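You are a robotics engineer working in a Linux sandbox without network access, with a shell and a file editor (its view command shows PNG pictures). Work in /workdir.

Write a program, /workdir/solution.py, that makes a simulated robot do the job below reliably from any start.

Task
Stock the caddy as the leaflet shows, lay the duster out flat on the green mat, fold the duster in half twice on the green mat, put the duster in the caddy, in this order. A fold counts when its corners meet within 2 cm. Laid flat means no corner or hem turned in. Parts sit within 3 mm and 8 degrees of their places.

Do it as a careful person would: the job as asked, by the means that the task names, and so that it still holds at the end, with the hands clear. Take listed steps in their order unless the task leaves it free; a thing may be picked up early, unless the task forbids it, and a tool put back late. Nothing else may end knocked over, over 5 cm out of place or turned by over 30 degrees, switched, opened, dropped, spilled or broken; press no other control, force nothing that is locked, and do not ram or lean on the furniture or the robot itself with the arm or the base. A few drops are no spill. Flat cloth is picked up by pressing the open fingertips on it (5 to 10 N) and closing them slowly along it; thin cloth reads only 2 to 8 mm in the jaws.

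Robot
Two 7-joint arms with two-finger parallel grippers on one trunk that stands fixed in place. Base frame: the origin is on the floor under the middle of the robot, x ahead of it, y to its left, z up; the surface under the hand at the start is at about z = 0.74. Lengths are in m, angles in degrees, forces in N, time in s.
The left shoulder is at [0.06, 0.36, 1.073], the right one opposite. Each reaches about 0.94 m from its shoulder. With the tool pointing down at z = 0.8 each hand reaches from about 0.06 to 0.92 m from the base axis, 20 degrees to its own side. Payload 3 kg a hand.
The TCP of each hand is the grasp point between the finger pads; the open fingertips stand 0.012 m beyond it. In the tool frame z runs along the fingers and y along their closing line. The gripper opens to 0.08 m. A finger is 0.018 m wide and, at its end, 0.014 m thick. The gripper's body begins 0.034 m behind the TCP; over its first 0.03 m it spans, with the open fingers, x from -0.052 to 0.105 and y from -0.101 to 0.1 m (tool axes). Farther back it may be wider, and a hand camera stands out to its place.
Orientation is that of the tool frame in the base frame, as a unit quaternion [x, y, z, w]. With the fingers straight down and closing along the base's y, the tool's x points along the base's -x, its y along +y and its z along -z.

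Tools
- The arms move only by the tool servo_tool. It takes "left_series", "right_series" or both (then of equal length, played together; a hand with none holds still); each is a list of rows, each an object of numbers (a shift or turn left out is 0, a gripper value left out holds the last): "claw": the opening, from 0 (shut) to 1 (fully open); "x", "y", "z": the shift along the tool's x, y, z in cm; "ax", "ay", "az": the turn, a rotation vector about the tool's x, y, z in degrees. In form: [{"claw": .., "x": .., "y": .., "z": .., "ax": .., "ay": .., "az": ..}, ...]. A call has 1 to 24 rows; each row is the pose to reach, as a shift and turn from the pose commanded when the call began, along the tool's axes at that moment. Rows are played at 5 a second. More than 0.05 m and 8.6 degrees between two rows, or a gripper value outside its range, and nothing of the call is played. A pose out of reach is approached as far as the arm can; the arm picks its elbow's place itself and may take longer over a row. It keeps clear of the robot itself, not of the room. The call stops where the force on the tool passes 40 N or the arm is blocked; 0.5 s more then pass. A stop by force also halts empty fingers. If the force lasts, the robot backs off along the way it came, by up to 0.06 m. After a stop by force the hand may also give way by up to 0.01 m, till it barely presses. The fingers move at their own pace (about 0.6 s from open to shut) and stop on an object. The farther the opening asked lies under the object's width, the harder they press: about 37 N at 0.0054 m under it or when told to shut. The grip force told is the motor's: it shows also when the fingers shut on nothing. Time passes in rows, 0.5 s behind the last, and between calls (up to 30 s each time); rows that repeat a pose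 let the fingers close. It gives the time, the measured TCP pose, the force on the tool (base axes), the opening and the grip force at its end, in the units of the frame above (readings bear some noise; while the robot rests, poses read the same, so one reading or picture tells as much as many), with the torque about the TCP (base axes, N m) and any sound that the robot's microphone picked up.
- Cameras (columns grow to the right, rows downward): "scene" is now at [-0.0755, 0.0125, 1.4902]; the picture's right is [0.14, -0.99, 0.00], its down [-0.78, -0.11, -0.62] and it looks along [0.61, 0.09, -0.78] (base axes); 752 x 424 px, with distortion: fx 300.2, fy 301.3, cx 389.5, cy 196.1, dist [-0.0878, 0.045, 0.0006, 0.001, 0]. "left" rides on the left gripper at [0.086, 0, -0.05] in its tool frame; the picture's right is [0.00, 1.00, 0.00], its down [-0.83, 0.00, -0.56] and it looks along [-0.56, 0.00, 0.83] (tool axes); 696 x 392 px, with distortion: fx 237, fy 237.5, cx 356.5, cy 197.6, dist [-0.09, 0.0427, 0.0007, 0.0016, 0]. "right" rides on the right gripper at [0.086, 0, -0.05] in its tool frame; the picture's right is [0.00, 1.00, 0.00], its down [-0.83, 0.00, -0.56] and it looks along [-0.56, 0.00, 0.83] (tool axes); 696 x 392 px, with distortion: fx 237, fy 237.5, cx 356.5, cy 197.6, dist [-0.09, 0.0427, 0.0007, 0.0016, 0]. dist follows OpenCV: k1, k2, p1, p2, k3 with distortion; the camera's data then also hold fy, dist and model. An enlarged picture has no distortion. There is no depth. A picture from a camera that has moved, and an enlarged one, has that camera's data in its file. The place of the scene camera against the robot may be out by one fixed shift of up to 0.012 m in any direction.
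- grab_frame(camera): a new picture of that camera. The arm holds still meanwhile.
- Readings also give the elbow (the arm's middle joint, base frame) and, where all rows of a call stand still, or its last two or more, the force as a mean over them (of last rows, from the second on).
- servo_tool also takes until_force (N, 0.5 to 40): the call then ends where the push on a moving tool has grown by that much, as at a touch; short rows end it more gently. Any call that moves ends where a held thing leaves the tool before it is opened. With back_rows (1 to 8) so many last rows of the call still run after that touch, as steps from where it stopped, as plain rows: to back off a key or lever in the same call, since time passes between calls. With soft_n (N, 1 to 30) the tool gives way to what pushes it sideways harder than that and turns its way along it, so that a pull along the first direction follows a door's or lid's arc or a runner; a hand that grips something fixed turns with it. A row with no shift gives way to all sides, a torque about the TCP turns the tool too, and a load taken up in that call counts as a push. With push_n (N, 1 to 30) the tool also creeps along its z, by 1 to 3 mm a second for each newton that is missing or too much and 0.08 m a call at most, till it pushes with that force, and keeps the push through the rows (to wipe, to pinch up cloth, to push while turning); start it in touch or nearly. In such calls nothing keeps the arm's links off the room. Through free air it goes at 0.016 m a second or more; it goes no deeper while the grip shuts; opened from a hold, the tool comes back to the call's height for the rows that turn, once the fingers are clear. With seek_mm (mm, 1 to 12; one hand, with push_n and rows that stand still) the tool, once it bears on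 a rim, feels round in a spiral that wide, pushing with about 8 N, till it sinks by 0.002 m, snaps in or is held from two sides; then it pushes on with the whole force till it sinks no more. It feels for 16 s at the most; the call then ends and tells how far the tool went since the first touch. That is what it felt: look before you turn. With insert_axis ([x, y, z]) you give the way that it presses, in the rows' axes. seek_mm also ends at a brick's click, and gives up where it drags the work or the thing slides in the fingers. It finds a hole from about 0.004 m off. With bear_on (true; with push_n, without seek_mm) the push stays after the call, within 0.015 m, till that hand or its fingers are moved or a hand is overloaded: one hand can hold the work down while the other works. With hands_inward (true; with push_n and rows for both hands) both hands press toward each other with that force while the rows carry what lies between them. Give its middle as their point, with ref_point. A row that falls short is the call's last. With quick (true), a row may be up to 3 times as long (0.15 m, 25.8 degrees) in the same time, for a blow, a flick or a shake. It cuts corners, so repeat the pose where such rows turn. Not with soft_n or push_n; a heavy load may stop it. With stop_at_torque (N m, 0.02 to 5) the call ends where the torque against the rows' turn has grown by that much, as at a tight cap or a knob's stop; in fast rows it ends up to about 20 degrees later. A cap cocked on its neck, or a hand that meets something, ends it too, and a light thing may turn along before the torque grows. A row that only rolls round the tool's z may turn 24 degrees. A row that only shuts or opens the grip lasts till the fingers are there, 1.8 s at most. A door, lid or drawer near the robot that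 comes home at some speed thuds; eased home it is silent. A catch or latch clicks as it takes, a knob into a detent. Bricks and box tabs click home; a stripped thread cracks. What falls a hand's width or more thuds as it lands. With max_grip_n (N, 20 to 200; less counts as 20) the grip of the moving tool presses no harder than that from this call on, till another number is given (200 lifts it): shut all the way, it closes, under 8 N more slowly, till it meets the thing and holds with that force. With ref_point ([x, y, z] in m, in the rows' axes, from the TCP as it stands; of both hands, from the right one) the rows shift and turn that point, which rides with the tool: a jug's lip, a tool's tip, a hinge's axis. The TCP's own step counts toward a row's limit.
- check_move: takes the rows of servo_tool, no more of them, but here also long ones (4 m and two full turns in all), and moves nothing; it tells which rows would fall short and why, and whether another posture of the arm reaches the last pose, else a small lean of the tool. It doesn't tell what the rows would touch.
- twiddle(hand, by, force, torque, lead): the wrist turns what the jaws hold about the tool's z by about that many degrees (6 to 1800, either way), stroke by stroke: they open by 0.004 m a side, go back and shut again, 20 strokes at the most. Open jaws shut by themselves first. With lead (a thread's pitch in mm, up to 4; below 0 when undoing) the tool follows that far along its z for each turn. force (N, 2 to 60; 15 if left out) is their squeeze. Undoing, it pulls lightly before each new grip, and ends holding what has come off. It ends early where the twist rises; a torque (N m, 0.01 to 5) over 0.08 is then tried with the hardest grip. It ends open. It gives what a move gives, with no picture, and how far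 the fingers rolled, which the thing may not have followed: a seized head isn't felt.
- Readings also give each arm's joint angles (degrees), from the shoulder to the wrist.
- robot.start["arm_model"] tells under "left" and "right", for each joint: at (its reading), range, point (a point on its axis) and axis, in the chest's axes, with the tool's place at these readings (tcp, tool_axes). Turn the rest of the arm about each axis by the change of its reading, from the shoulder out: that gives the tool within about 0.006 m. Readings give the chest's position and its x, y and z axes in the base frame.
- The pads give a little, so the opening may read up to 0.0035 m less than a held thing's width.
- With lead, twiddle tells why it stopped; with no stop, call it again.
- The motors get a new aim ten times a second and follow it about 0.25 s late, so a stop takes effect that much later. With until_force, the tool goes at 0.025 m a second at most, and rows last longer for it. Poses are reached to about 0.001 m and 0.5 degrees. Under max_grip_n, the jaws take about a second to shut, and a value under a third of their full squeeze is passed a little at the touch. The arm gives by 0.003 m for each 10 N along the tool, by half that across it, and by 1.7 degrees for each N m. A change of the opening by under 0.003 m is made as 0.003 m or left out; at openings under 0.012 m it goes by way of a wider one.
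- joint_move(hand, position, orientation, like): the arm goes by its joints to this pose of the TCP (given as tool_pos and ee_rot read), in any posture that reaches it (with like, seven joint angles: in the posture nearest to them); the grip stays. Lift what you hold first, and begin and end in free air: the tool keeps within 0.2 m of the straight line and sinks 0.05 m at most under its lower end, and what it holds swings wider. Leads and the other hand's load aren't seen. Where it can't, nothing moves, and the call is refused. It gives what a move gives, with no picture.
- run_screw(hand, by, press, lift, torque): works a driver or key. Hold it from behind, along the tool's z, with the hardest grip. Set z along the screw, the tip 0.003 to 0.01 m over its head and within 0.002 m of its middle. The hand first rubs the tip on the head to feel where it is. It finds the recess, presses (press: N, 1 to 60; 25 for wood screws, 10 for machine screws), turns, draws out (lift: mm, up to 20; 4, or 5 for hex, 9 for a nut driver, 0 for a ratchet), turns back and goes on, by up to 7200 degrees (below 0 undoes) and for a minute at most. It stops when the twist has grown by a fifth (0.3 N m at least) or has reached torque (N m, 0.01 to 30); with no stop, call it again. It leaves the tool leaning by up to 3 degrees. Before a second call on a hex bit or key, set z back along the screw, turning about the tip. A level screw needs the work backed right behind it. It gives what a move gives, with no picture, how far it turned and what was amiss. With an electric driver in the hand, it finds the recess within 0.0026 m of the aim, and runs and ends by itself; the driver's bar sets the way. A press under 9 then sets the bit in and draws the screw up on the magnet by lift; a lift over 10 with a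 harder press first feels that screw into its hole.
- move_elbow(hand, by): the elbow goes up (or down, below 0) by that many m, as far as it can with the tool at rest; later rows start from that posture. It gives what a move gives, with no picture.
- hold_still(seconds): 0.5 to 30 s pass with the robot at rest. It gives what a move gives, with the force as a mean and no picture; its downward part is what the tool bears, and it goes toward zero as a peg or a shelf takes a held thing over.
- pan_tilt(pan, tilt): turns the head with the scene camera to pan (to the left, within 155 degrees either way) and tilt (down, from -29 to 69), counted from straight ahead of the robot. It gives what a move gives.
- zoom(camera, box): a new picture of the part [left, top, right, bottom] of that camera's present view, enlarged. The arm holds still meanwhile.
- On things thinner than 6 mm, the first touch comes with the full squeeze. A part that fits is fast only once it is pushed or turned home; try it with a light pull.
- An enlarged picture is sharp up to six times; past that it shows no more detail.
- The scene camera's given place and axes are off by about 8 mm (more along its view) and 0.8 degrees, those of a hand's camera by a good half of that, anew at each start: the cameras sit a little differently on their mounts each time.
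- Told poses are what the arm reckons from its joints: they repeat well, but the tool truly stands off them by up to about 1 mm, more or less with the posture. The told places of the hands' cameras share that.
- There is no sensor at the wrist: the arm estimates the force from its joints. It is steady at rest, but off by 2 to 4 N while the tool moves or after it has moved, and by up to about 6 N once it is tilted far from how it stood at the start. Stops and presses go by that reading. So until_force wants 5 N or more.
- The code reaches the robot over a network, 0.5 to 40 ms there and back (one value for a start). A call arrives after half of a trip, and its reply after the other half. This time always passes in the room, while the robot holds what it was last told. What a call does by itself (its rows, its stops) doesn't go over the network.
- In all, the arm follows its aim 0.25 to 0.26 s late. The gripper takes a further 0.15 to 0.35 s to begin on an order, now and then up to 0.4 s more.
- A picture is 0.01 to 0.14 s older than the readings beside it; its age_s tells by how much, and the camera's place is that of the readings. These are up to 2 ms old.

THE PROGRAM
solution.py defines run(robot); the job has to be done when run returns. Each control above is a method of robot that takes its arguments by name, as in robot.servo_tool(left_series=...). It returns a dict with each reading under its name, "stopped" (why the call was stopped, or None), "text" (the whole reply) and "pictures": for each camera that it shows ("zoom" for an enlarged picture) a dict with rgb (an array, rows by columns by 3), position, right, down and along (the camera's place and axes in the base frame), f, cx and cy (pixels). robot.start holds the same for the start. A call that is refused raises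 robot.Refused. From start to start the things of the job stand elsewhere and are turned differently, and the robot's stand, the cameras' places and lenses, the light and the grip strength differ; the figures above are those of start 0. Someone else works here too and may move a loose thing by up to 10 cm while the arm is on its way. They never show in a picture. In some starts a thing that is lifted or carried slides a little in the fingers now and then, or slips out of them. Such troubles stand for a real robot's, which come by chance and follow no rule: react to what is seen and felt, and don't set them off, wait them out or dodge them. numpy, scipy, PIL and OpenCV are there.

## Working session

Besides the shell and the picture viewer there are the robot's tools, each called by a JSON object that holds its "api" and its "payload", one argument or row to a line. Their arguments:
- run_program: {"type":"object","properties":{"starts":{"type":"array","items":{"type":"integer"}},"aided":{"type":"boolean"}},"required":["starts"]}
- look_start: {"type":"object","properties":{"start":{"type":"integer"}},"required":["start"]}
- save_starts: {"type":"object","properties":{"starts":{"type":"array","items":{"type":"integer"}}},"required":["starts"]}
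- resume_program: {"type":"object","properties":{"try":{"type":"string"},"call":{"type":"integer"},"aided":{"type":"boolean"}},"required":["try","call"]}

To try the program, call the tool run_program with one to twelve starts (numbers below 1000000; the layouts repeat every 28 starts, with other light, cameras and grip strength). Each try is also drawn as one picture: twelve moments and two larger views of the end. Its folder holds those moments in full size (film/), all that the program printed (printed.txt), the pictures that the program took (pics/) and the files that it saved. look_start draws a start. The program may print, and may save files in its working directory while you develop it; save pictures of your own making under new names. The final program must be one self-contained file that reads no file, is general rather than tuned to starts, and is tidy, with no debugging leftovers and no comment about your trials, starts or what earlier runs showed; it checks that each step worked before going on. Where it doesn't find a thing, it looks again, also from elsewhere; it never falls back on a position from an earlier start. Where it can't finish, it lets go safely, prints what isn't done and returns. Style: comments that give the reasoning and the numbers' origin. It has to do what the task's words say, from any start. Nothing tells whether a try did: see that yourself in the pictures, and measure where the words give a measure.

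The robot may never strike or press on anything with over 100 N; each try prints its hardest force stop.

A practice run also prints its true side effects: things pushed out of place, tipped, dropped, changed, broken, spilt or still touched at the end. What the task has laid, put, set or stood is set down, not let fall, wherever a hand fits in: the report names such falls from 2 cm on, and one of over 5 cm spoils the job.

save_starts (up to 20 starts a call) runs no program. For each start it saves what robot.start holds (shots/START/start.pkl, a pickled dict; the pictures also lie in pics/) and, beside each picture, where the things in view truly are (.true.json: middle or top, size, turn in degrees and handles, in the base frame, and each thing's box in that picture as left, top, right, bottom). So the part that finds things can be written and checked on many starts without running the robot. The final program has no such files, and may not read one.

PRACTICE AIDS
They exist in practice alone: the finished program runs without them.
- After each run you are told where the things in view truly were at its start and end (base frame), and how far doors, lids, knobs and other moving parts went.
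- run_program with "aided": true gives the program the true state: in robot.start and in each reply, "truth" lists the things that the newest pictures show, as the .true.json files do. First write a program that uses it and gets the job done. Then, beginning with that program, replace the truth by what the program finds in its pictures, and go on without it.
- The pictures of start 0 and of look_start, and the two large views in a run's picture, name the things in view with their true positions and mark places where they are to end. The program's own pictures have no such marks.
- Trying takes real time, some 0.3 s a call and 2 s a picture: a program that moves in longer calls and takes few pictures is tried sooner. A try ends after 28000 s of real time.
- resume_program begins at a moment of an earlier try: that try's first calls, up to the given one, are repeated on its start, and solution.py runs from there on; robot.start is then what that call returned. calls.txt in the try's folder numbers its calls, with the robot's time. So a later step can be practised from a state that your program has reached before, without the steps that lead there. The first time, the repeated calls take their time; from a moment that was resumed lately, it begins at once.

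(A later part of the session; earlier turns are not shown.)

```bash
cd /workdir && cat src/20_camera.py src/30_arm.py
```

```text
# ----------------------------------------------------------------------------------- cameras

class View:
    """A picture together with its camera's place and axes (right, down, along)."""

    def __init__(self, camera, picture, position, axes):
        self.camera, self.picture, self.position, self.axes = camera, picture, position, axes
        self.rgb = np.asarray(picture["rgb"], np.float32)
        self.focal = np.array([picture["f"], picture.get("fy", picture["f"])])
        self.middle = np.array([picture["cx"], picture["cy"]])
        self.dist = picture.get("dist", [0.0] * 5)
        self.grey = None

    def pixels(self, points):
        """Where the points show in the picture, and whether they do."""
        local = (np.asarray(points) - self.position) @ self.axes
        depth = np.maximum(local[..., 2], 1e-3)
        x, y = local[..., 0] / depth, local[..., 1] / depth
        k1, k2, p1, p2 = self.dist[:4]
        r2 = x * x + y * y
        k = 1 + k1 * r2 + k2 * r2 * r2
        uv = np.stack([x * k + 2 * p1 * x * y + p2 * (r2 + 2 * x * x),
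                       y * k + p1 * (r2 + 2 * y * y) + 2 * p2 * x * y], -1) * self.focal + self.middle
        seen = (local[..., 2] > 0.02) & (uv >= 0).all(-1) & (uv <= np.array(self.rgb.shape[1::-1]) - 1).all(-1)
        if self.camera in HANDS:
            # The fingers begin 17 degrees below the camera's axis and hide what lies behind them.
            seen &= y < math.tan(math.radians(15.5))
        return uv, seen

    def colours(self, points, image=None):
        """The colours at these points (or the values of another image of the same size)."""
        image = self.rgb if image is None else image
        uv, seen = self.pixels(points)
        layers = image.reshape(image.shape[:2] + (-1,))
        values = np.stack([ndimage.map_coordinates(layers[..., i], [uv[..., 1], uv[..., 0]], order=1, mode="nearest")
                           for i in range(layers.shape[2])], -1)
        return (values if image.ndim == 3 else values[..., 0]), seen


def level_grid(centre, half, z, step):
    """Points on a level plane; rows run along x and columns along y."""
    half = np.broadcast_to(half, 2)
    x, y = (centre[i] + np.arange(-round(half[i] / step), round(half[i] / step) + 1) * step for i in (0, 1))
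    return np.stack(np.broadcast_arrays(x[:, None], y[None, :], z), -1).astype(float)


def blobs(mask):
    """The connected parts of a mask, largest first."""
    labels, count = ndimage.label(mask)
    order = np.argsort(-np.bincount(labels.ravel(), minlength=count + 1)[1:])
    return (labels == i + 1 for i in order)


def edge_offsets(view, points, normals, reach, signal, contrast, run=0.003):
    """How far along its normal from each point `signal` of the colour falls; NaN where it doesn't.

    The profile is averaged over `run` either way along the edge, against the grain of the picture."""
    steps = np.linspace(-reach, reach, 41)
    along = np.cross(normals, UP)[:, None, None] * np.linspace(-run, run, 5)[None, None, :, None]
    rgb, seen = view.colours(points[:, None, None] + normals[:, None, None] * steps[None, :, None, None] + along)
    profiles = signal(rgb).mean(2)
    offsets = np.full(len(points), np.nan)
    for i, profile in enumerate(profiles):
        inside, outside = np.median(profile[:7]), np.median(profile[-7:])
        level = profile - (inside + outside) / 2
        falls = np.flatnonzero((level[:-1] > 0) & (level[1:] <= 0))
        if seen[i].all() and inside - outside > contrast and len(falls) == 1:
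            j = falls[0]
            offsets[i] = steps[j] + (steps[1] - steps[0]) * level[j] / (level[j] - level[j + 1])
    return offsets


def greenness(rgb):
    """High on the mat, and about nil on all that borders on it: grey table, wood, floor, duster."""
    return np.maximum(0, 2 * rgb[..., 1] - rgb[..., 0] - np.maximum(rgb[..., 0], rgb[..., 2]))


def soften(misses):
    """Residuals whose squares grow ever more slowly beyond 1, so that stray points count little."""
    return np.sign(misses) * np.sqrt(np.log1p(misses ** 2))


# -------------------------------------------------------------------------------------- arms

def hand_points(opening):
    """Points on the outside of the gripper in the tool frame, close enough to meet a thin tube.

    The body is 0.064 thick; only its plug and the camera stand out to the told limits."""
    body = itertools.product(np.linspace(-0.032, 0.032, 6), np.linspace(-0.101, 0.101, 17), [-0.034])
    shoulders = itertools.product([-0.032, 0.032], np.linspace(-0.101, 0.101, 5), [-0.1])
    plug = itertools.product([-0.052], [-0.03, 0.0, 0.03], [-0.045, -0.1])
    camera = itertools.product([0.05, 0.065, 0.08, 0.093, 0.105], [-0.024, -0.008, 0.008, 0.024], [-0.034])
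    profile = [(0, TIP), (0.007, TIP), (0.014, TIP), (0.014, -0.004), (0.021, -0.015), (0.028, -0.025)]
    fingers = [(x, s * (opening / 2 + y), z) for x in (-0.009, 0, 0.009) for s in (-1, 1) for y, z in profile]
    return np.array([*body, *shoulders, *plug, *camera, (0.112, 0, -0.07), *fingers])


class Arm:
    """Kinematics of one arm from robot.start["arm_model"], for many postures at once."""

    # Balls that fill the hand and the wrist: x, y, z in the tool frame, and the radius.
    HAND_BALLS = np.array([[0, 0, -0.012, 0.026], [0.086, 0, -0.055, 0.028], [-0.035, 0, -0.075, 0.02]]
                          + [[0, y, -0.066, 0.036] for y in (-0.07, -0.035, 0, 0.035, 0.07)]
                          + [[0, 0, -0.13, 0.05], [0, 0, -0.185, 0.055], [0, 0, -0.24, 0.055]])
    RADII = np.r_[HAND_BALLS[:, 3], 0.075, 0.07, 0.065, 0.065, 0.08, 0.07, 0.07, 0.08]

    def __init__(self, model, origin, axes):
        self.zero = np.radians(model["at"])
        self.low, self.high = np.radians(model["range"]).T
        self.points = np.array(model["point"]) @ axes.T + origin
        self.axes = np.array([unit(axes @ a) for a in model["axis"]])
        self.tcp = axes @ model["tcp"] + origin
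        self.tool = Rotation.from_matrix(axes @ np.transpose(model["tool_axes"])).as_matrix()
        self.shoulder = self.points[0]

    def forward(self, q):
        """TCP, tool axes, and the point and axis of each joint."""
        turn, shift = np.tile(np.eye(3), (len(q), 1, 1)), np.zeros((len(q), 3))
        points, axes = np.zeros((2, len(q), 7, 3))
        for i in range(7):
            points[:, i], axes[:, i] = turn @ self.points[i] + shift, turn @ self.axes[i]
            cross, by = np.cross(np.eye(3), self.axes[i]), (q[:, i] - self.zero[i])[:, None, None]
            turn = turn @ (np.eye(3) + np.sin(by) * cross + (1 - np.cos(by)) * (cross @ cross))
            shift = points[:, i] - turn @ self.points[i]
        return turn @ self.tcp + shift, turn @ self.tool, points, axes

    def guess(self, p, R):
        """The elbow-up posture, swung towards p and rolled towards R."""
        q = np.tile(np.radians([0.0, 15, 0, 125, 0, 40, 0]), (len(p), 1))
        tcp, tool, _, axes = (a[0] for a in self.forward(q[:1]))
        out = p - self.shoulder
        swing = wrap(np.degrees(np.arctan2(out[:, 1], out[:, 0])) - heading(tcp - self.shoulder))
        roll = np.degrees(np.arctan2(R[:, 1, 1], R[:, 0, 1])) - heading(tool[:, 1]) - swing
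        middle = np.degrees(self.low[6] + self.high[6]) / 2
        q[:, 0] = np.radians(swing * np.sign(axes[0, 2]))
        q[:, 6] = np.radians(middle + wrap(roll * np.sign(axes[6, 2]) - middle))
        return q

    def solve(self, p, R, q, steps=12):
        """Postures near q that bring the tool to p and R, and by how much they miss.

        Damped least squares; the spare freedom keeps the elbow upright, as the robot does."""
        for _ in range(steps):
            q = np.clip(q, self.low, self.high)
            tcp, tool, points, axes = self.forward(q)
            miss = np.c_[p - tcp, 0.3 * Rotation.from_matrix(R @ tool.transpose(0, 2, 1)).as_rotvec()]
            J = np.concatenate([np.cross(axes, tcp[:, None] - points), 0.3 * axes], 2).transpose(0, 2, 1)
            wish = -0.3 * q * [0, 0, 1, 0, 0, 0, 0]
            step = np.linalg.solve(J @ J.transpose(0, 2, 1) + 3e-4 * np.eye(6), miss[..., None] - J @ wish[..., None])
            step = (J.transpose(0, 2, 1) @ step)[..., 0] + wish
            q = q + step / np.maximum(1, np.abs(step).max(1) / 0.4)[:, None]
        return np.clip(q, self.low, self.high), np.linalg.norm(miss, axis=1)

    def strain(self, q):
        """0 in the free range; 1 for each joint at its limit or for an elbow all but straight."""
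        low = np.where(np.arange(7) == 3, np.radians(30), self.low)
        room = np.degrees(np.minimum(q - low, self.high - q)) / [15, 15, 15, 9, 15, 15, 20]
        return (np.maximum(0, 1 - room) ** 2).sum(-1)

    def balls(self, q):
        """Centres of the balls that fill the arm, from the fingers up to the shoulder."""
        tcp, tool, points, _ = self.forward(q)
        shoulder, upper, elbow, wrist = points[:, 0], points[:, 2], points[:, 3], points[:, 5]
        links = [wrist + (elbow - wrist) * f for f in (0, 0.25, 0.5, 0.75, 1)]
        links += [shoulder + (upper - shoulder) * f for f in (0.8, 0.4, 0)]
        return np.concatenate([tcp[:, None] + self.HAND_BALLS[:, :3] @ tool.transpose(0, 2, 1), np.stack(links, 1)], 1)


def arms_apart(balls, others):
    """The gap between two arms for each pair of postures."""
    gaps = np.linalg.norm(balls[:, :, None] - others[:, None], axis=-1) - Arm.RADII[:, None] - Arm.RADII
    return gaps.min((1, 2))


def other(hand):
    return HANDS[hand == "left"]


class Rig:
    """The robot as seen from the table: readings, pictures, planning and moves."""

    def __init__(self, robot):
        self.robot, self.last = robot, robot.start
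        self.mounts = {hand: np.zeros(6) for hand in HANDS}   # each camera's shift and turn off its told place
        self.solids = {}
        self.set_frame(np.array([0, 0, TABLE_HEIGHT]), np.eye(3))

    def set_frame(self, origin, axes):
        self.origin, self.axes = origin, axes
        start = self.robot.start
        chest = axes.T @ (start["chest position"] - origin), axes.T @ np.transpose(start["chest axes"])
        self.arms = {hand: Arm(start["arm_model"][hand], *chest) for hand in HANDS}

    def shift_frame(self, shift, turn):
        self.set_frame(self.origin + self.axes @ shift, self.axes @ spin(turn))

    def call(self, name, **arguments):
        reply = getattr(self.robot, name)(**arguments)
        if "left_tool_pos" in reply:
            self.last = reply
        return reply

    # Readings and pictures.

    def pose(self, hand):
        return (self.axes.T @ (self.last[hand + "_tool_pos"] - self.origin),
                self.axes.T @ Rotation.from_quat(self.last[hand + "_ee_rot"]).as_matrix())

    def joints(self, hand):
        return np.radians(self.last[hand + "_joint angles"])[None]

    def opening(self, hand):
        return self.last[hand + "_width"]

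    def force(self, hand):
        return self.axes.T @ self.last[hand + "_ft_force"]

    def view(self, camera, picture):
        position = self.axes.T @ (picture["position"] - self.origin)
        axes = self.axes.T @ np.stack([picture[k] for k in ("right", "down", "along")], 1)
        if camera in HANDS:
            mount = self.mounts[camera]
            position, axes = position + axes @ mount[:3], axes @ Rotation.from_rotvec(mount[3:]).as_matrix()
        return View(camera, picture, position, axes)

    def look(self, camera):
        return self.view(camera, self.call("grab_frame", camera=camera)["pictures"][camera])

    def zoom(self, view, points):
        """An enlargement of the part of `view` that holds these points."""
        uv = view.pixels(np.reshape(points, (-1, 3)))[0]
        size = np.array(view.rgb.shape[1::-1])
        low = np.clip(uv.min(0), 0, size - 20)
        box = np.r_[low, np.clip(uv.max(0), low + 20, size)]
        return self.view(view.camera, self.call("zoom", camera=view.camera, box=box.tolist())["pictures"]["zoom"])

    # Planning.

    def clearance(self, hand, q, opening, ignore=()):
        """For each posture, the smallest gap between this arm and the things in the room."""
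        arm = self.arms[hand]
        tcp, tool = arm.forward(q)[:2]
        points = tcp[:, None] + hand_points(opening) @ tool.transpose(0, 2, 1)
        balls = arm.balls(q)[:, 8:-3]
        gap = np.full(len(q), 0.1)
        for name, solid in self.solids.items():
            if name not in ignore:
                gap = np.minimum(gap, (solid.distance(balls) - arm.RADII[8:-3]).min(1))
                near = solid.distance(tcp) < 0.2
                gap[near] = np.minimum(gap[near], solid.distance(points[near]).min(1))
        return gap

    def weigh(self, hand, paths, opening=FULL_OPENING, ignore=(), start=None):
        """Cost and postures of each path (a list of poses); a cost over 10 rules a path out.

        The cost rises as joints near their limits and as gaps shrink below 25 mm."""
        arm = self.arms[hand]
        P, R = (np.array([[pose[i] for pose in path] for path in paths]) for i in (0, 1))
        q = arm.guess(P[:, 0], R[:, 0]) if start is None else np.repeat(start, len(P), 0)
        postures, cost = [], np.zeros(len(P))
        for k in range(P.shape[1]):
            q, miss = arm.solve(P[:, k], R[:, k], q, 12 if k else 25)
            tight = np.maximum(0, 1 - self.clearance(hand, q, opening, ignore) / 0.025)
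            cost = np.maximum(cost, 8 * arm.strain(q) + 3000 * np.maximum(0, miss - 0.001) + 10 * tight ** 2)
            postures.append(q)
        return cost, np.stack(postures, 1)

    def effort(self, hand, q):
        """A small cost for how far the joints have to go to these postures."""
        return 0.2 * np.abs(q - self.joints(hand)).max(-1)

    # Moves.

    def play(self, tracks, **options):
        """Send rows of (position, axes, opening or None) for one hand or both; None unless stopped."""
        for first in range(0, max(map(len, tracks.values())), ROWS):
            series = {}
            for hand, track in tracks.items():
                p0, R0 = self.pose(hand)
                series[hand + "_series"] = rows = []
                for p, R, opening in track[first:first + ROWS]:
                    step = np.r_[100 * R0.T @ (p - p0), Rotation.from_matrix(R0.T @ R).as_rotvec(degrees=True)]
                    rows.append(dict(zip(("x", "y", "z", "ax", "ay", "az"), step.tolist())))
                    if opening is not None:
                        rows[-1]["claw"] = float(np.clip(opening / FULL_OPENING, 0, 1))
            stopped = self.call("servo_tool", **series, **options)["stopped"]
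            if stopped:
                return stopped
        return None

    def glide(self, paths, speed=0.2, opening=None, ease=2, rest=0, **options):
        """Go through the poses of each hand's path in step, gathering speed over `ease` rows."""
        paths = {hand: [self.pose(hand)] + list(path) for hand, path in paths.items()}
        spans = np.max([[max(length(b[0] - a[0]) / min(speed / 5, ROW_SHIFT), angle_between(a[1], b[1]) / ROW_TURN, 1e-3)
                         for a, b in zip(path, path[1:])] for path in paths.values()], 0)
        marks = np.r_[0, np.cumsum(spans)]
        count = math.ceil(marks[-1]) + 2 * (ease - 1)
        pace = np.minimum(ease, np.minimum(np.arange(1, count + 1), np.arange(count, 0, -1)))
        times = np.minimum(np.cumsum(pace) / pace.sum(), 1) * marks[-1]
        times = np.r_[times, [marks[-1]] * rest]
        tracks = {}
        for hand, path in paths.items():
            positions = np.stack([np.interp(times, marks, [p[i] for p, _ in path]) for i in range(3)], 1)
            axes = Slerp(marks, Rotation.from_matrix([R for _, R in path]))(times).as_matrix()
            tracks[hand] = [(p, R, opening) for p, R in zip(positions, axes)]
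        return self.play(tracks, **options)

    def route(self, hand, goal, posture, floor=0.0, opening=FULL_OPENING):
        """Poses that lead to the goal over everything in the way, and their smallest gap.

        The hand rises, crosses as the joints would (which keeps the wrist's roll in range and the
        hand off its own shoulder) and comes down. The lowest crossing with room to spare is taken."""
        arm, (p, R), best = self.arms[hand], self.pose(hand), None
        others = self.arms[other(hand)].balls(self.joints(other(hand)))
        for height in floor + np.array([0, 0.05, 0.1, 0.16, 0.23, 0.3, 0.36]):
            ends = np.array([at(p, max(p[2], height)), at(goal[0], max(goal[0][2], height))])
            q = arm.solve(ends, np.array([R, goal[1]]), np.r_[self.joints(hand), posture[None]])[0]
            share = np.linspace(0, 1, 13)[:, None]
            q = q[0] + (q[1] - q[0]) * share
            tcp, tool = arm.forward(q)[:2]
            tcp[:, 2] = ends[0, 2] + (ends[1, 2] - ends[0, 2]) * share[:, 0]
            q, miss = arm.solve(tcp, tool, q, 6)
            gaps = np.minimum(self.clearance(hand, q, opening), arms_apart(arm.balls(q), others))
            gap = (gaps - 3 * miss).min()
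            if best is None or gap > best[1] + 0.003:
                best = list(zip(tcp, tool)) + [goal], gap
            if gap > 0.025:
                break
        return best

    def travel(self, hand, goal, posture=None, floor=0.0, opening=None, speed=0.22):
        """Bring the tool to the goal through free air; the other arm makes way if it has to."""
        if posture is None:
            posture = self.weigh(hand, [[goal]])[1][0, 0]
        for _ in range(3):
            span = max(self.opening(hand), opening or 0)
            path, gap = self.route(hand, goal, posture, floor, span)
            if gap < 0.015 and not self.parked(other(hand)) and self.opening(other(hand)) > 0.01:
                self.park(other(hand))
                path = self.route(hand, goal, posture, floor, span)[0]
            self.glide({hand: path}, speed, opening)
            if self.reached(hand, goal):
                return True
        return False

    def reached(self, hand, goal, within=0.005):
        p, R = self.pose(hand)
        return length(p - goal[0]) < within and angle_between(R, goal[1]) < 3

    def parking(self, hand):
        """A pose out to the arm's own side, higher than the leaflets, the tallest things about."""
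        swing = heading(self.axes[0]) + (65 if hand == "left" else -65)
        return at(self.arms[hand].shoulder[:2] + 0.4 * way(swing), 0.36), downward(swing + 180)

    def parked(self, hand):
        return length(self.pose(hand)[0] - self.parking(hand)[0]) < 0.03

    def park(self, hand):
        if not self.parked(hand):
            goal = self.parking(hand)
            posture = self.weigh(hand, [[goal]])[1][0, 0]
            self.glide({hand: self.route(hand, goal, posture, opening=self.opening(hand))[0]}, 0.22)

    def set_opening(self, hands, opening, rows=4):
        """The fingers begin up to 0.75 s late, so the pose is repeated till they are there."""
        rows = [{"claw": float(opening / FULL_OPENING)}] * rows
        return self.call("servo_tool", **{hand + "_series": rows for hand in hands})["stopped"]


def vantage(target, distance, side, lean):
    """The tool's pose from which its camera has the target in the middle of its free field.

    That field runs from the picture's top (-6 degrees off the tool's z) to the fingers (50)."""
    R = downward(side, lean)
    sight = R @ [-math.sin(math.radians(22)), 0, math.cos(math.radians(22))]
    return np.asarray(target) - distance * sight - R @ CAMERA, R


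def look_from(rig, hands, target, distance, sides=range(0, 360, 15), leans=(22, 10, 0), opening=None):
    """Look at the target from the first of the leans that comes easily to one of these hands."""
    options = []
    for hand in hands:
        poses = [vantage(target, distance, side, lean) for lean in leans for side in sides]
        cost, q = rig.weigh(hand, [[pose] for pose in poses])
        cost += rig.effort(hand, q[:, 0]) + 0.8 * np.repeat(np.arange(len(leans)), len(sides))
        i = np.argmin(cost)
        options.append((cost[i], hand, poses[i], q[i, 0]))
    _, hand, pose, posture = min(options, key=lambda option: option[0])
    rig.travel(hand, pose, posture, opening=opening)
    return rig.look(hand)
```

```bash
cd /workdir && cat src/40_table.py src/45_caddy.py && cat dev/dbg.py dev/s1.py dev/offline.py
```

```text
# --------------------------------------------------------------------------------- the table

def mat_in(view):
    """Middle and heading of the mat in a picture of the room, or None."""
    step = 0.004
    grid = level_grid([0.5, 0], [0.55, 0.9], MAT_TOP, step)
    rgb, seen = view.colours(grid)
    green = ndimage.binary_opening(seen & (greenness(rgb) > 0.1 * rgb.sum(-1)), iterations=2)
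    for blob in itertools.islice(blobs(green), 3):
        corners = cv2.boxPoints(cv2.minAreaRect(grid[blob][:, :2].astype(np.float32))).astype(float)
        sides = corners[1] - corners[0], corners[2] - corners[1]
        if all(0.28 < length(side) < 0.38 for side in sides) and blob.sum() * step ** 2 > 0.06:
            # Of the mat's four headings, the table's x is the one that points away from the robot.
            middle = corners.mean(0)
            return middle, heading(middle) + wrap(heading(sides[0]) - heading(middle), 90)
    return None


def find_table(rig):
    """Set the table's frame roughly, from the head's camera."""
    found = mat_in(rig.view("scene", rig.robot.start["pictures"]["scene"]))
    for pan in (0, 30, -30, 60, -60):
        if found:
            break
        for hand in HANDS:
            rig.park(hand)
        rig.call("pan_tilt", pan=pan, tilt=52)
        found = mat_in(rig.look("scene"))
    if not found:
        raise Unfinished("the green mat is nowhere to be seen")
    rig.shift_frame(at(found[0], 0), found[1])
    # Keep-out boxes. Behind the table stands the wall, and the benches to either side carry other
    # people's work (up to 0.15 high) and leaflets. Until the caddy's half of the table has been
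    # looked at, it counts as full up to the height of the tallest part.
    rig.solids.update({"wall": block([0.47, 0.6], [-1.5, 1.5], 1.5),
                       "right bench": block([0.08, 0.47], [-1.5, -0.22], 0.16),
                       "right leaflet": block([0.29, 0.47], [-1.5, -0.2], 0.275),
                       "left bench": block([-0.2, 0.47], [0.56, 1.5], 0.05),
                       "left leaflet": block([0.25, 0.47], [0.56, 1.5], 0.275),
                       "leaflet": block([0.19, 0.47], [0.04, 0.53], 0.275),
                       "unseen": block([-0.2, 0.47], [0.18, 0.56], 0.1)})


def mat_edges(view, reach):
    """Points of the mat's outline that show in the view, each with its side's outward normal."""
    normals = np.repeat([[1.0, 0, 0], [0, 1, 0], [-1, 0, 0], [0, -1, 0]], 14, 0)
    along = np.cross(UP, normals) * np.tile(np.linspace(-0.87, 0.87, 14), 4)[:, None]
    points = (normals + along) * at(MAT_HALF, 0) + MAT_TOP * UP
    offsets = edge_offsets(view, points, normals, reach, greenness, 20)
    found = np.isfinite(offsets)
    return (points + normals * offsets[:, None])[found], normals[found]


def fit_mount(views, mount, reach, move_mat):
    """The camera's shift and turn, and the mat's, that best line up the mat's edges in all views."""
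    sights = []
    for view in views:
        points, normals = mat_edges(view, reach)
        sights.append((view, (points - view.position) @ view.axes, normals))
    # Expected errors: the camera's as told; the mat's as left by the head's camera.
    spread = np.r_[[0.005] * 3, [0.01] * 3, [0.02, 0.02, 2.0] if move_mat else [3e-4, 3e-4, 0.05]]

    def misses(x):
        out = []
        for view, rays, normals in sights:
            origin = view.position + view.axes @ x[:3] - at(x[6:8], 0)
            rays = rays @ (view.axes @ Rotation.from_rotvec(x[3:6]).as_matrix()).T
            points = (origin + rays * ((MAT_TOP - origin[2]) / rays[:, 2:])) @ spin(x[8])
            out.append((points * normals).sum(1) - np.abs(normals[:, :2]) @ MAT_HALF)
        return np.concatenate(out)

    x = least_squares(lambda x: np.r_[soften(misses(x) / (reach / 6)), (x + np.r_[mount, 0, 0, 0]) / spread],
                      np.zeros(9), x_scale=spread).x
    return x, np.abs(misses(x))


def calibrate(rig, hand, move_mat):
    """Find how a hand's camera really sits, from views of the mat with the wrist rolled widely.

    The told place is out by some 5 mm, which is more than the play of the parts in their holes."""
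    for distance in (0.36, 0.32, 0.40):
        tours = [[vantage([0, y, 0], distance, side + roll, lean) for y, roll, lean in zip((-0.06, 0, 0.12), rolls, (0, 15, 0))]
                 for side in range(0, 360, 15) for rolls in ((-75, 0, 75), (75, 0, -75))]
        cost, q = rig.weigh(hand, tours)
        best = np.argmin(cost + rig.effort(hand, q[:, 0]))
        views = []
        for pose, posture in zip(tours[best], q[best]):
            rig.travel(hand, pose, posture, opening=FULL_OPENING)
            views.append(rig.look(hand))
        for reach in (0.04, 0.015, 0.006, 0.005):
            x, misses = fit_mount(views, rig.mounts[hand], reach, move_mat)
            rig.mounts[hand] = rig.mounts[hand] + x[:6]
            if move_mat:
                rig.shift_frame(at(x[6:8], 0), x[8])
            views = [rig.view(hand, view.picture) for view in views]
        if len(misses) > 70 and np.median(misses) < 0.001:
            return views
    raise Unfinished("the %s camera can't be lined up with the mat" % hand)


# ------------------------------------------------------------------------ caddy and leaflet

class Caddy:
    """Where the caddy stands. Its own x runs from the tray to the row of holes."""

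    TRAY_MIDDLE, TRAY_HALF = np.array([-0.025, 0.0]), np.array([0.097, 0.099])

    def __init__(self, middle, turn):
        self.middle, self.turn = np.array(middle, float), turn

    def place(self, local, z):
        local = np.asarray(local)
        xy = self.middle + local @ spin(self.turn)[:2, :2].T
        return np.concatenate([xy, np.full(local.shape[:-1] + (1,), z)], -1)

    def hole(self, part):
        return self.place([HOLE_ROW, part.hole], RIM)

    def solid(self):
        return Solid(at(self.middle, RIM / 2), at(CADDY_HALF, RIM / 2), spin(self.turn))

    @classmethod
    def pattern(cls, local):
        """1 where the top of the caddy is wood, 0 in the tray, in the holes and around it."""
        wood = (np.abs(local) < CADDY_HALF).all(-1) & ~(np.abs(local - cls.TRAY_MIDDLE) < cls.TRAY_HALF).all(-1)
        for part in PARTS:
            wood &= np.linalg.norm(local - [HOLE_ROW, part.hole], axis=-1) > part.sections[0][1] + PLAY
        return wood.astype(np.float32)


def woodness(rgb):
    """High on the caddy's lit top; low in its holes, on felt, table and mat."""
    return np.clip(rgb[..., 0] - np.maximum(rgb[..., 2], 0.8 * rgb[..., 1]), 0, 45)


def caddy_in(views):
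    """The caddy's rough place, by matching the pattern of its top; None if it isn't in view."""
    step = 0.003
    grid = level_grid([0.03, 0.25], [0.33, 0.42], RIM, step)
    total, count = np.zeros((2,) + grid.shape[:2], np.float32)
    for view in views:
        rgb, seen = view.colours(grid)
        total += woodness(rgb) * seen
        count += seen
    image = total / np.maximum(count, 1)
    local = level_grid([0, 0], 0.15, 0, step)[..., :2]
    best = 0.45, None
    for turn in np.arange(-40, 41, 2.0):
        match = cv2.matchTemplate(image, Caddy.pattern(local @ spin(turn)[:2, :2]), cv2.TM_CCOEFF_NORMED)
        i, j = np.unravel_index(np.argmax(match), match.shape)
        if match[i, j] > best[0]:
            best = match[i, j], Caddy(grid[i + len(local) // 2, j + len(local) // 2, :2], turn)
    return best[1]


def refine_caddy(caddy, view, empty, hidden=None):
    """The caddy's exact place from the rims of its empty holes and the edges of the rack round
    them; None if these aren't where `caddy` has them. `hidden` tells which points are covered."""
    local, outward = [], []
    for part in empty:
        half = part.sections[0][1] + PLAY
        for angle in np.arange(0, 360, 15.0):
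            out, edge = way(angle), way(angle) * half
            if part.square:
                out = way(90 * round(angle / 90))
                edge = out * half + leftward(out) * wrap(angle, 90) / 60 * half
            local.append([HOLE_ROW, part.hole] + edge)
            outward.append(-out)
    for s in np.linspace(-1, 1, 15):
        local += [[CADDY_HALF[0], 0.095 * s], [0.072, 0.085 * s], [0.1 + 0.02 * s, -CADDY_HALF[1]]]
        outward += [[1, 0], [-1, 0], [0, -1]]
    local, outward = np.array(local), np.array(outward, float)
    for reach in (0.005, 0.003, 0.002):
        points, normals = caddy.place(local, RIM), np.c_[outward, np.zeros(len(local))] @ spin(caddy.turn).T
        offsets = edge_offsets(view, points, normals, reach, woodness, 10, run=0.0008)
        free = view.pixels(points)[1] & (True if hidden is None else ~hidden(points))
        found = np.isfinite(offsets) & free
        if found.sum() < max(20, 0.3 * free.sum()):
            return None
        arms = points[found, :2] - caddy.middle
        slopes = np.c_[normals[found, :2], np.radians(arms[:, 0] * normals[found, 1] - arms[:, 1] * normals[found, 0])]
        fit = least_squares(lambda x: np.r_[soften((slopes @ x - offsets[found]) / (reach / 6)), x / [0.005, 0.005, 1]],
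                            np.zeros(3), x_scale=[0.001, 0.001, 0.3])
        caddy = Caddy(caddy.middle + fit.x[:2], caddy.turn + fit.x[2])
    return caddy if np.median(np.abs(slopes @ fit.x - offsets[found])) < 0.0005 else None


def locate_caddy(rig, hand, views, empty):
    """Find the caddy in these views (or new ones), and measure it from close above its holes."""
    for target, distance in (([0.02, 0.33, 0], 0.38), ([0.02, 0.2, 0], 0.42), ([0.05, 0.36, 0], 0.42)):
        caddy = caddy_in(views) if views else None
        if caddy:
            view = look_from(rig, [hand], caddy.place([HOLE_ROW, 0], RIM), 0.24)
            caddy = refine_caddy(caddy, view, empty)
        if caddy:
            rig.solids["caddy"] = caddy.solid()
            return caddy, view
        views = [look_from(rig, [hand], target, distance)]
    raise Unfinished("the caddy can't be found")


def leaflet_in(views):
    """The leaflet's board as a solid, from the line where its white foot meets the table.

    The board is 0.42 wide and 0.265 high, and leans back by 20 degrees. None if no such line shows."""
    def whiteness(points):
        total, count = np.zeros((2,) + points.shape[:-1])
        for view in views:
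            rgb, seen = view.colours(points)
            total += np.clip(rgb.min(-1) / table_grey(view).min() - 1, 0, 0.25) * seen
            count += seen
        return total / np.maximum(count, 1)

    slope = np.array([math.tan(math.radians(20)), 0, 1])
    x, turn, y = np.meshgrid(np.arange(0.15, 0.38, 0.002), np.arange(-12, 13.0), np.linspace(-0.16, 0.16, 25), indexing="ij")
    foot = np.stack([x - y * np.tan(np.radians(turn)), 0.29 + y, 0 * x], -1)
    step = (whiteness(foot + 0.006 * slope + [0.001, 0, 0]) - whiteness(foot - [0.004, 0, 0])).mean(-1)
    i, j = np.unravel_index(np.argmax(step), step.shape)
    if step[i, j] < 0.06:
        return None
    axes, along = spin(turn[i, j, 0]), np.arange(-0.35, 0.35, 0.005)
    line = np.array([x[i, j, 0], 0.29, 0]) + along[:, None] * axes[:, 1]
    white = whiteness(line + 0.008 * axes @ slope)
    middle = line[np.argmax(np.convolve(white, np.ones(84), "same"))]
    axes = axes @ spin(20, [0, 1, 0])
    return Solid(middle + axes @ [0.03, 0, 0.142], [0.03, 0.215, 0.145], axes)


def table_grey(view):
    """The colour of the bare table in this view: the commonest light grey round the caddy."""
    if view.grey is None:
        grid = level_grid([0.02, 0.34], [0.19, 0.17], 0, 0.004)
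        rgb, seen = view.colours(grid)
        rgb = rgb[seen & (np.ptp(rgb, axis=-1) < 0.25 * rgb.max(-1))]
        light = rgb.sum(-1)
        view.grey = np.median(rgb[light > 0.7 * np.percentile(light, 85)], 0) if len(rgb) > 50 else np.full(3, 140.0)
    return view.grey


# ======================================================================= development only
import pickle, time
np.set_printoptions(precision=4, suppress=True, linewidth=200)
LOG = open("log.txt", "w", buffering=1)
T0 = time.time()
def log(*a): print(*a, file=LOG)
_call = Rig.call
def call(self, name, **k):
    r = _call(self, name, **k)
    self.n = getattr(self, "n", 0) + 1
    if r.get("truth"): self.truth = r["truth"]
    if r.get("stopped") or "short" in r.get("text", ""):
        log("   call", self.n, name, "stopped:", r.get("stopped"), "|", r["text"][:200].replace("\n", " "))
    return r
Rig.call = call
VIEWS = []
_view = Rig.view
def view(self, camera, picture):
    v = _view(self, camera, picture)
    VIEWS.append(dict(camera=camera, picture=picture, origin=self.origin.copy(), axes=self.axes.copy(), mounts=dict(self.mounts),
                      truth=getattr(self, "truth", None), last={k: x for k, x in self.last.items() if k not in ("pictures", "truth", "text")}, tag=getattr(self, "tag", "")))
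    return v
Rig.view = view
def dump(): pickle.dump(VIEWS, open("views.pkl", "wb"))
def thing(rig, n):
    for t in getattr(rig, "truth", None) or []:
        if t["name"] == n: return t
def T(rig, p): return (np.array(p) - rig.origin) @ rig.axes
def corners(rig): return T(rig, thing(rig, "duster")["own_corners"])
def gaps(rig, tag):
    t = thing(rig, "duster")
    if t is None: return log(tag, "no truth")
    K = corners(rig); log(tag, "open", t["lies_open"], "top %.3f" % (t["top_z"] - .74), (K * 1000).round().astype(int).tolist(), "gaps", [int(1000 * length(K[i] - K[j])) for i in range(4) for j in range(i)])
def state(rig, h, tag=""):
    L = rig.last; log(tag, "t", L["t"], "real %.0f" % (time.time() - T0), h, rig.pose(h)[0], "F", rig.force(h).round(1), "w", L[h + "_width"], "g", L[h + "_grip_force"], "q", L[h + "_joint angles"])
def resumed(robot, start):
    s0 = pickle.load(open("/workdir/shots/%d/start.pkl" % (start % 28), "rb"))
    if "arm_model" not in robot.start:
        r = robot.hold_still(seconds=0.5)
        class Wrap:
            def __getattr__(s, n): return getattr(robot, n)
        w = Wrap(); w.start = dict(r, arm_model=s0["arm_model"], pictures=s0["pictures"]); return w
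    return robot
def run(robot):
    rig = Rig(robot)
    try:
        find_table(rig); log("rough", rig.origin, heading(rig.axes[:, 0]))
        hand = min(HANDS, key=lambda h: length(rig.arms[h].shoulder[:2] - [0.05, 0.33]))
        rig.park(other(hand)); state(rig, other(hand), "parked")
        calibrate(rig, hand, True); log("fine", rig.origin, heading(rig.axes[:, 0]), rig.mounts[hand], thing(rig, "green mat")); state(rig, hand)
        v = look_from(rig, [hand], [0.03, 0.36, 0], 0.36); state(rig, hand)
        side = heading(rig.pose(hand)[1][:, 0])
        v = look_from(rig, [hand], [0.03, 0.38, 0.02], 0.33, sides=[side + 80, side - 80, side + 60, side - 60], leans=(0, 10)); state(rig, hand)
        v = look_from(rig, [hand], [0.113, 0.306, 0.03], 0.24); state(rig, hand)
        rig.zoom(v, level_grid([0.113, 0.306], [0.03, 0.12], RIM, 0.03))
    finally:
        dump()
import sys,pickle,os; sys.path[:0]=['/workdir','/workdir/dev']
os.chdir('/tmp'); import solution as S; os.chdir('/workdir')
import numpy as np, cv2
from solution import *
def truth_frame(n):
    import json,glob
    for f in glob.glob('/workdir/shots/%d/pics/*.true.json'%(n%28)):
        for t in json.load(open(f))['things']:
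            if t['name']=='green mat': return np.array(t['top'])-[0,0,0.002], spin(t['yaw']-90)
def load(run): return pickle.load(open('/workdir/runs/%s/views.pkl'%run,'rb'))
def mkview(d,frame=None,mount=None):
    o,A=frame or (d['origin'],d['axes']); p=d['picture']
    pos=A.T@(p['position']-o); ax=A.T@np.stack([p[k] for k in('right','down','along')],1)
    if d['camera'] in HANDS:
        m=d['mounts'][d['camera']] if mount is None else mount
        pos,ax=pos+ax@m[:3],ax@Rotation.from_rotvec(m[3:]).as_matrix()
    return View(d['camera'],p,pos,ax)
def bgr(v): return np.ascontiguousarray(np.clip(v.rgb if hasattr(v,'rgb') else v,0,255).astype(np.uint8)[:,:,::-1])
def dots(im,v,P,col=(0,0,255),r=1,k=1):
    for u in v.pixels(np.reshape(P,(-1,3)))[0]:
        if abs(u).max()<5000: cv2.circle(im,(int((u[0]+.5)*k*16-8),int((u[1]+.5)*k*16-8)),r*16,col,-1,cv2.LINE_AA,4)
def sheet(ims,cols,path='/workdir/view/m.png'):
    h=max(i.shape[0] for i in ims); w=max(i.shape[1] for i in ims); rows=-(-len(ims)//cols); out=np.zeros((h*rows,w*cols,3),np.uint8)
    for k,i in enumerate(ims): out[k//cols*h:k//cols*h+i.shape[0],k%cols*w:k%cols*w+i.shape[1]]=i
    cv2.imwrite(path,out)
def label(im,t): cv2.putText(im,str(t),(3,14),0,0.45,(0,0,0),3); cv2.putText(im,str(t),(3,14),0,0.45,(0,255,255),1); return im
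```

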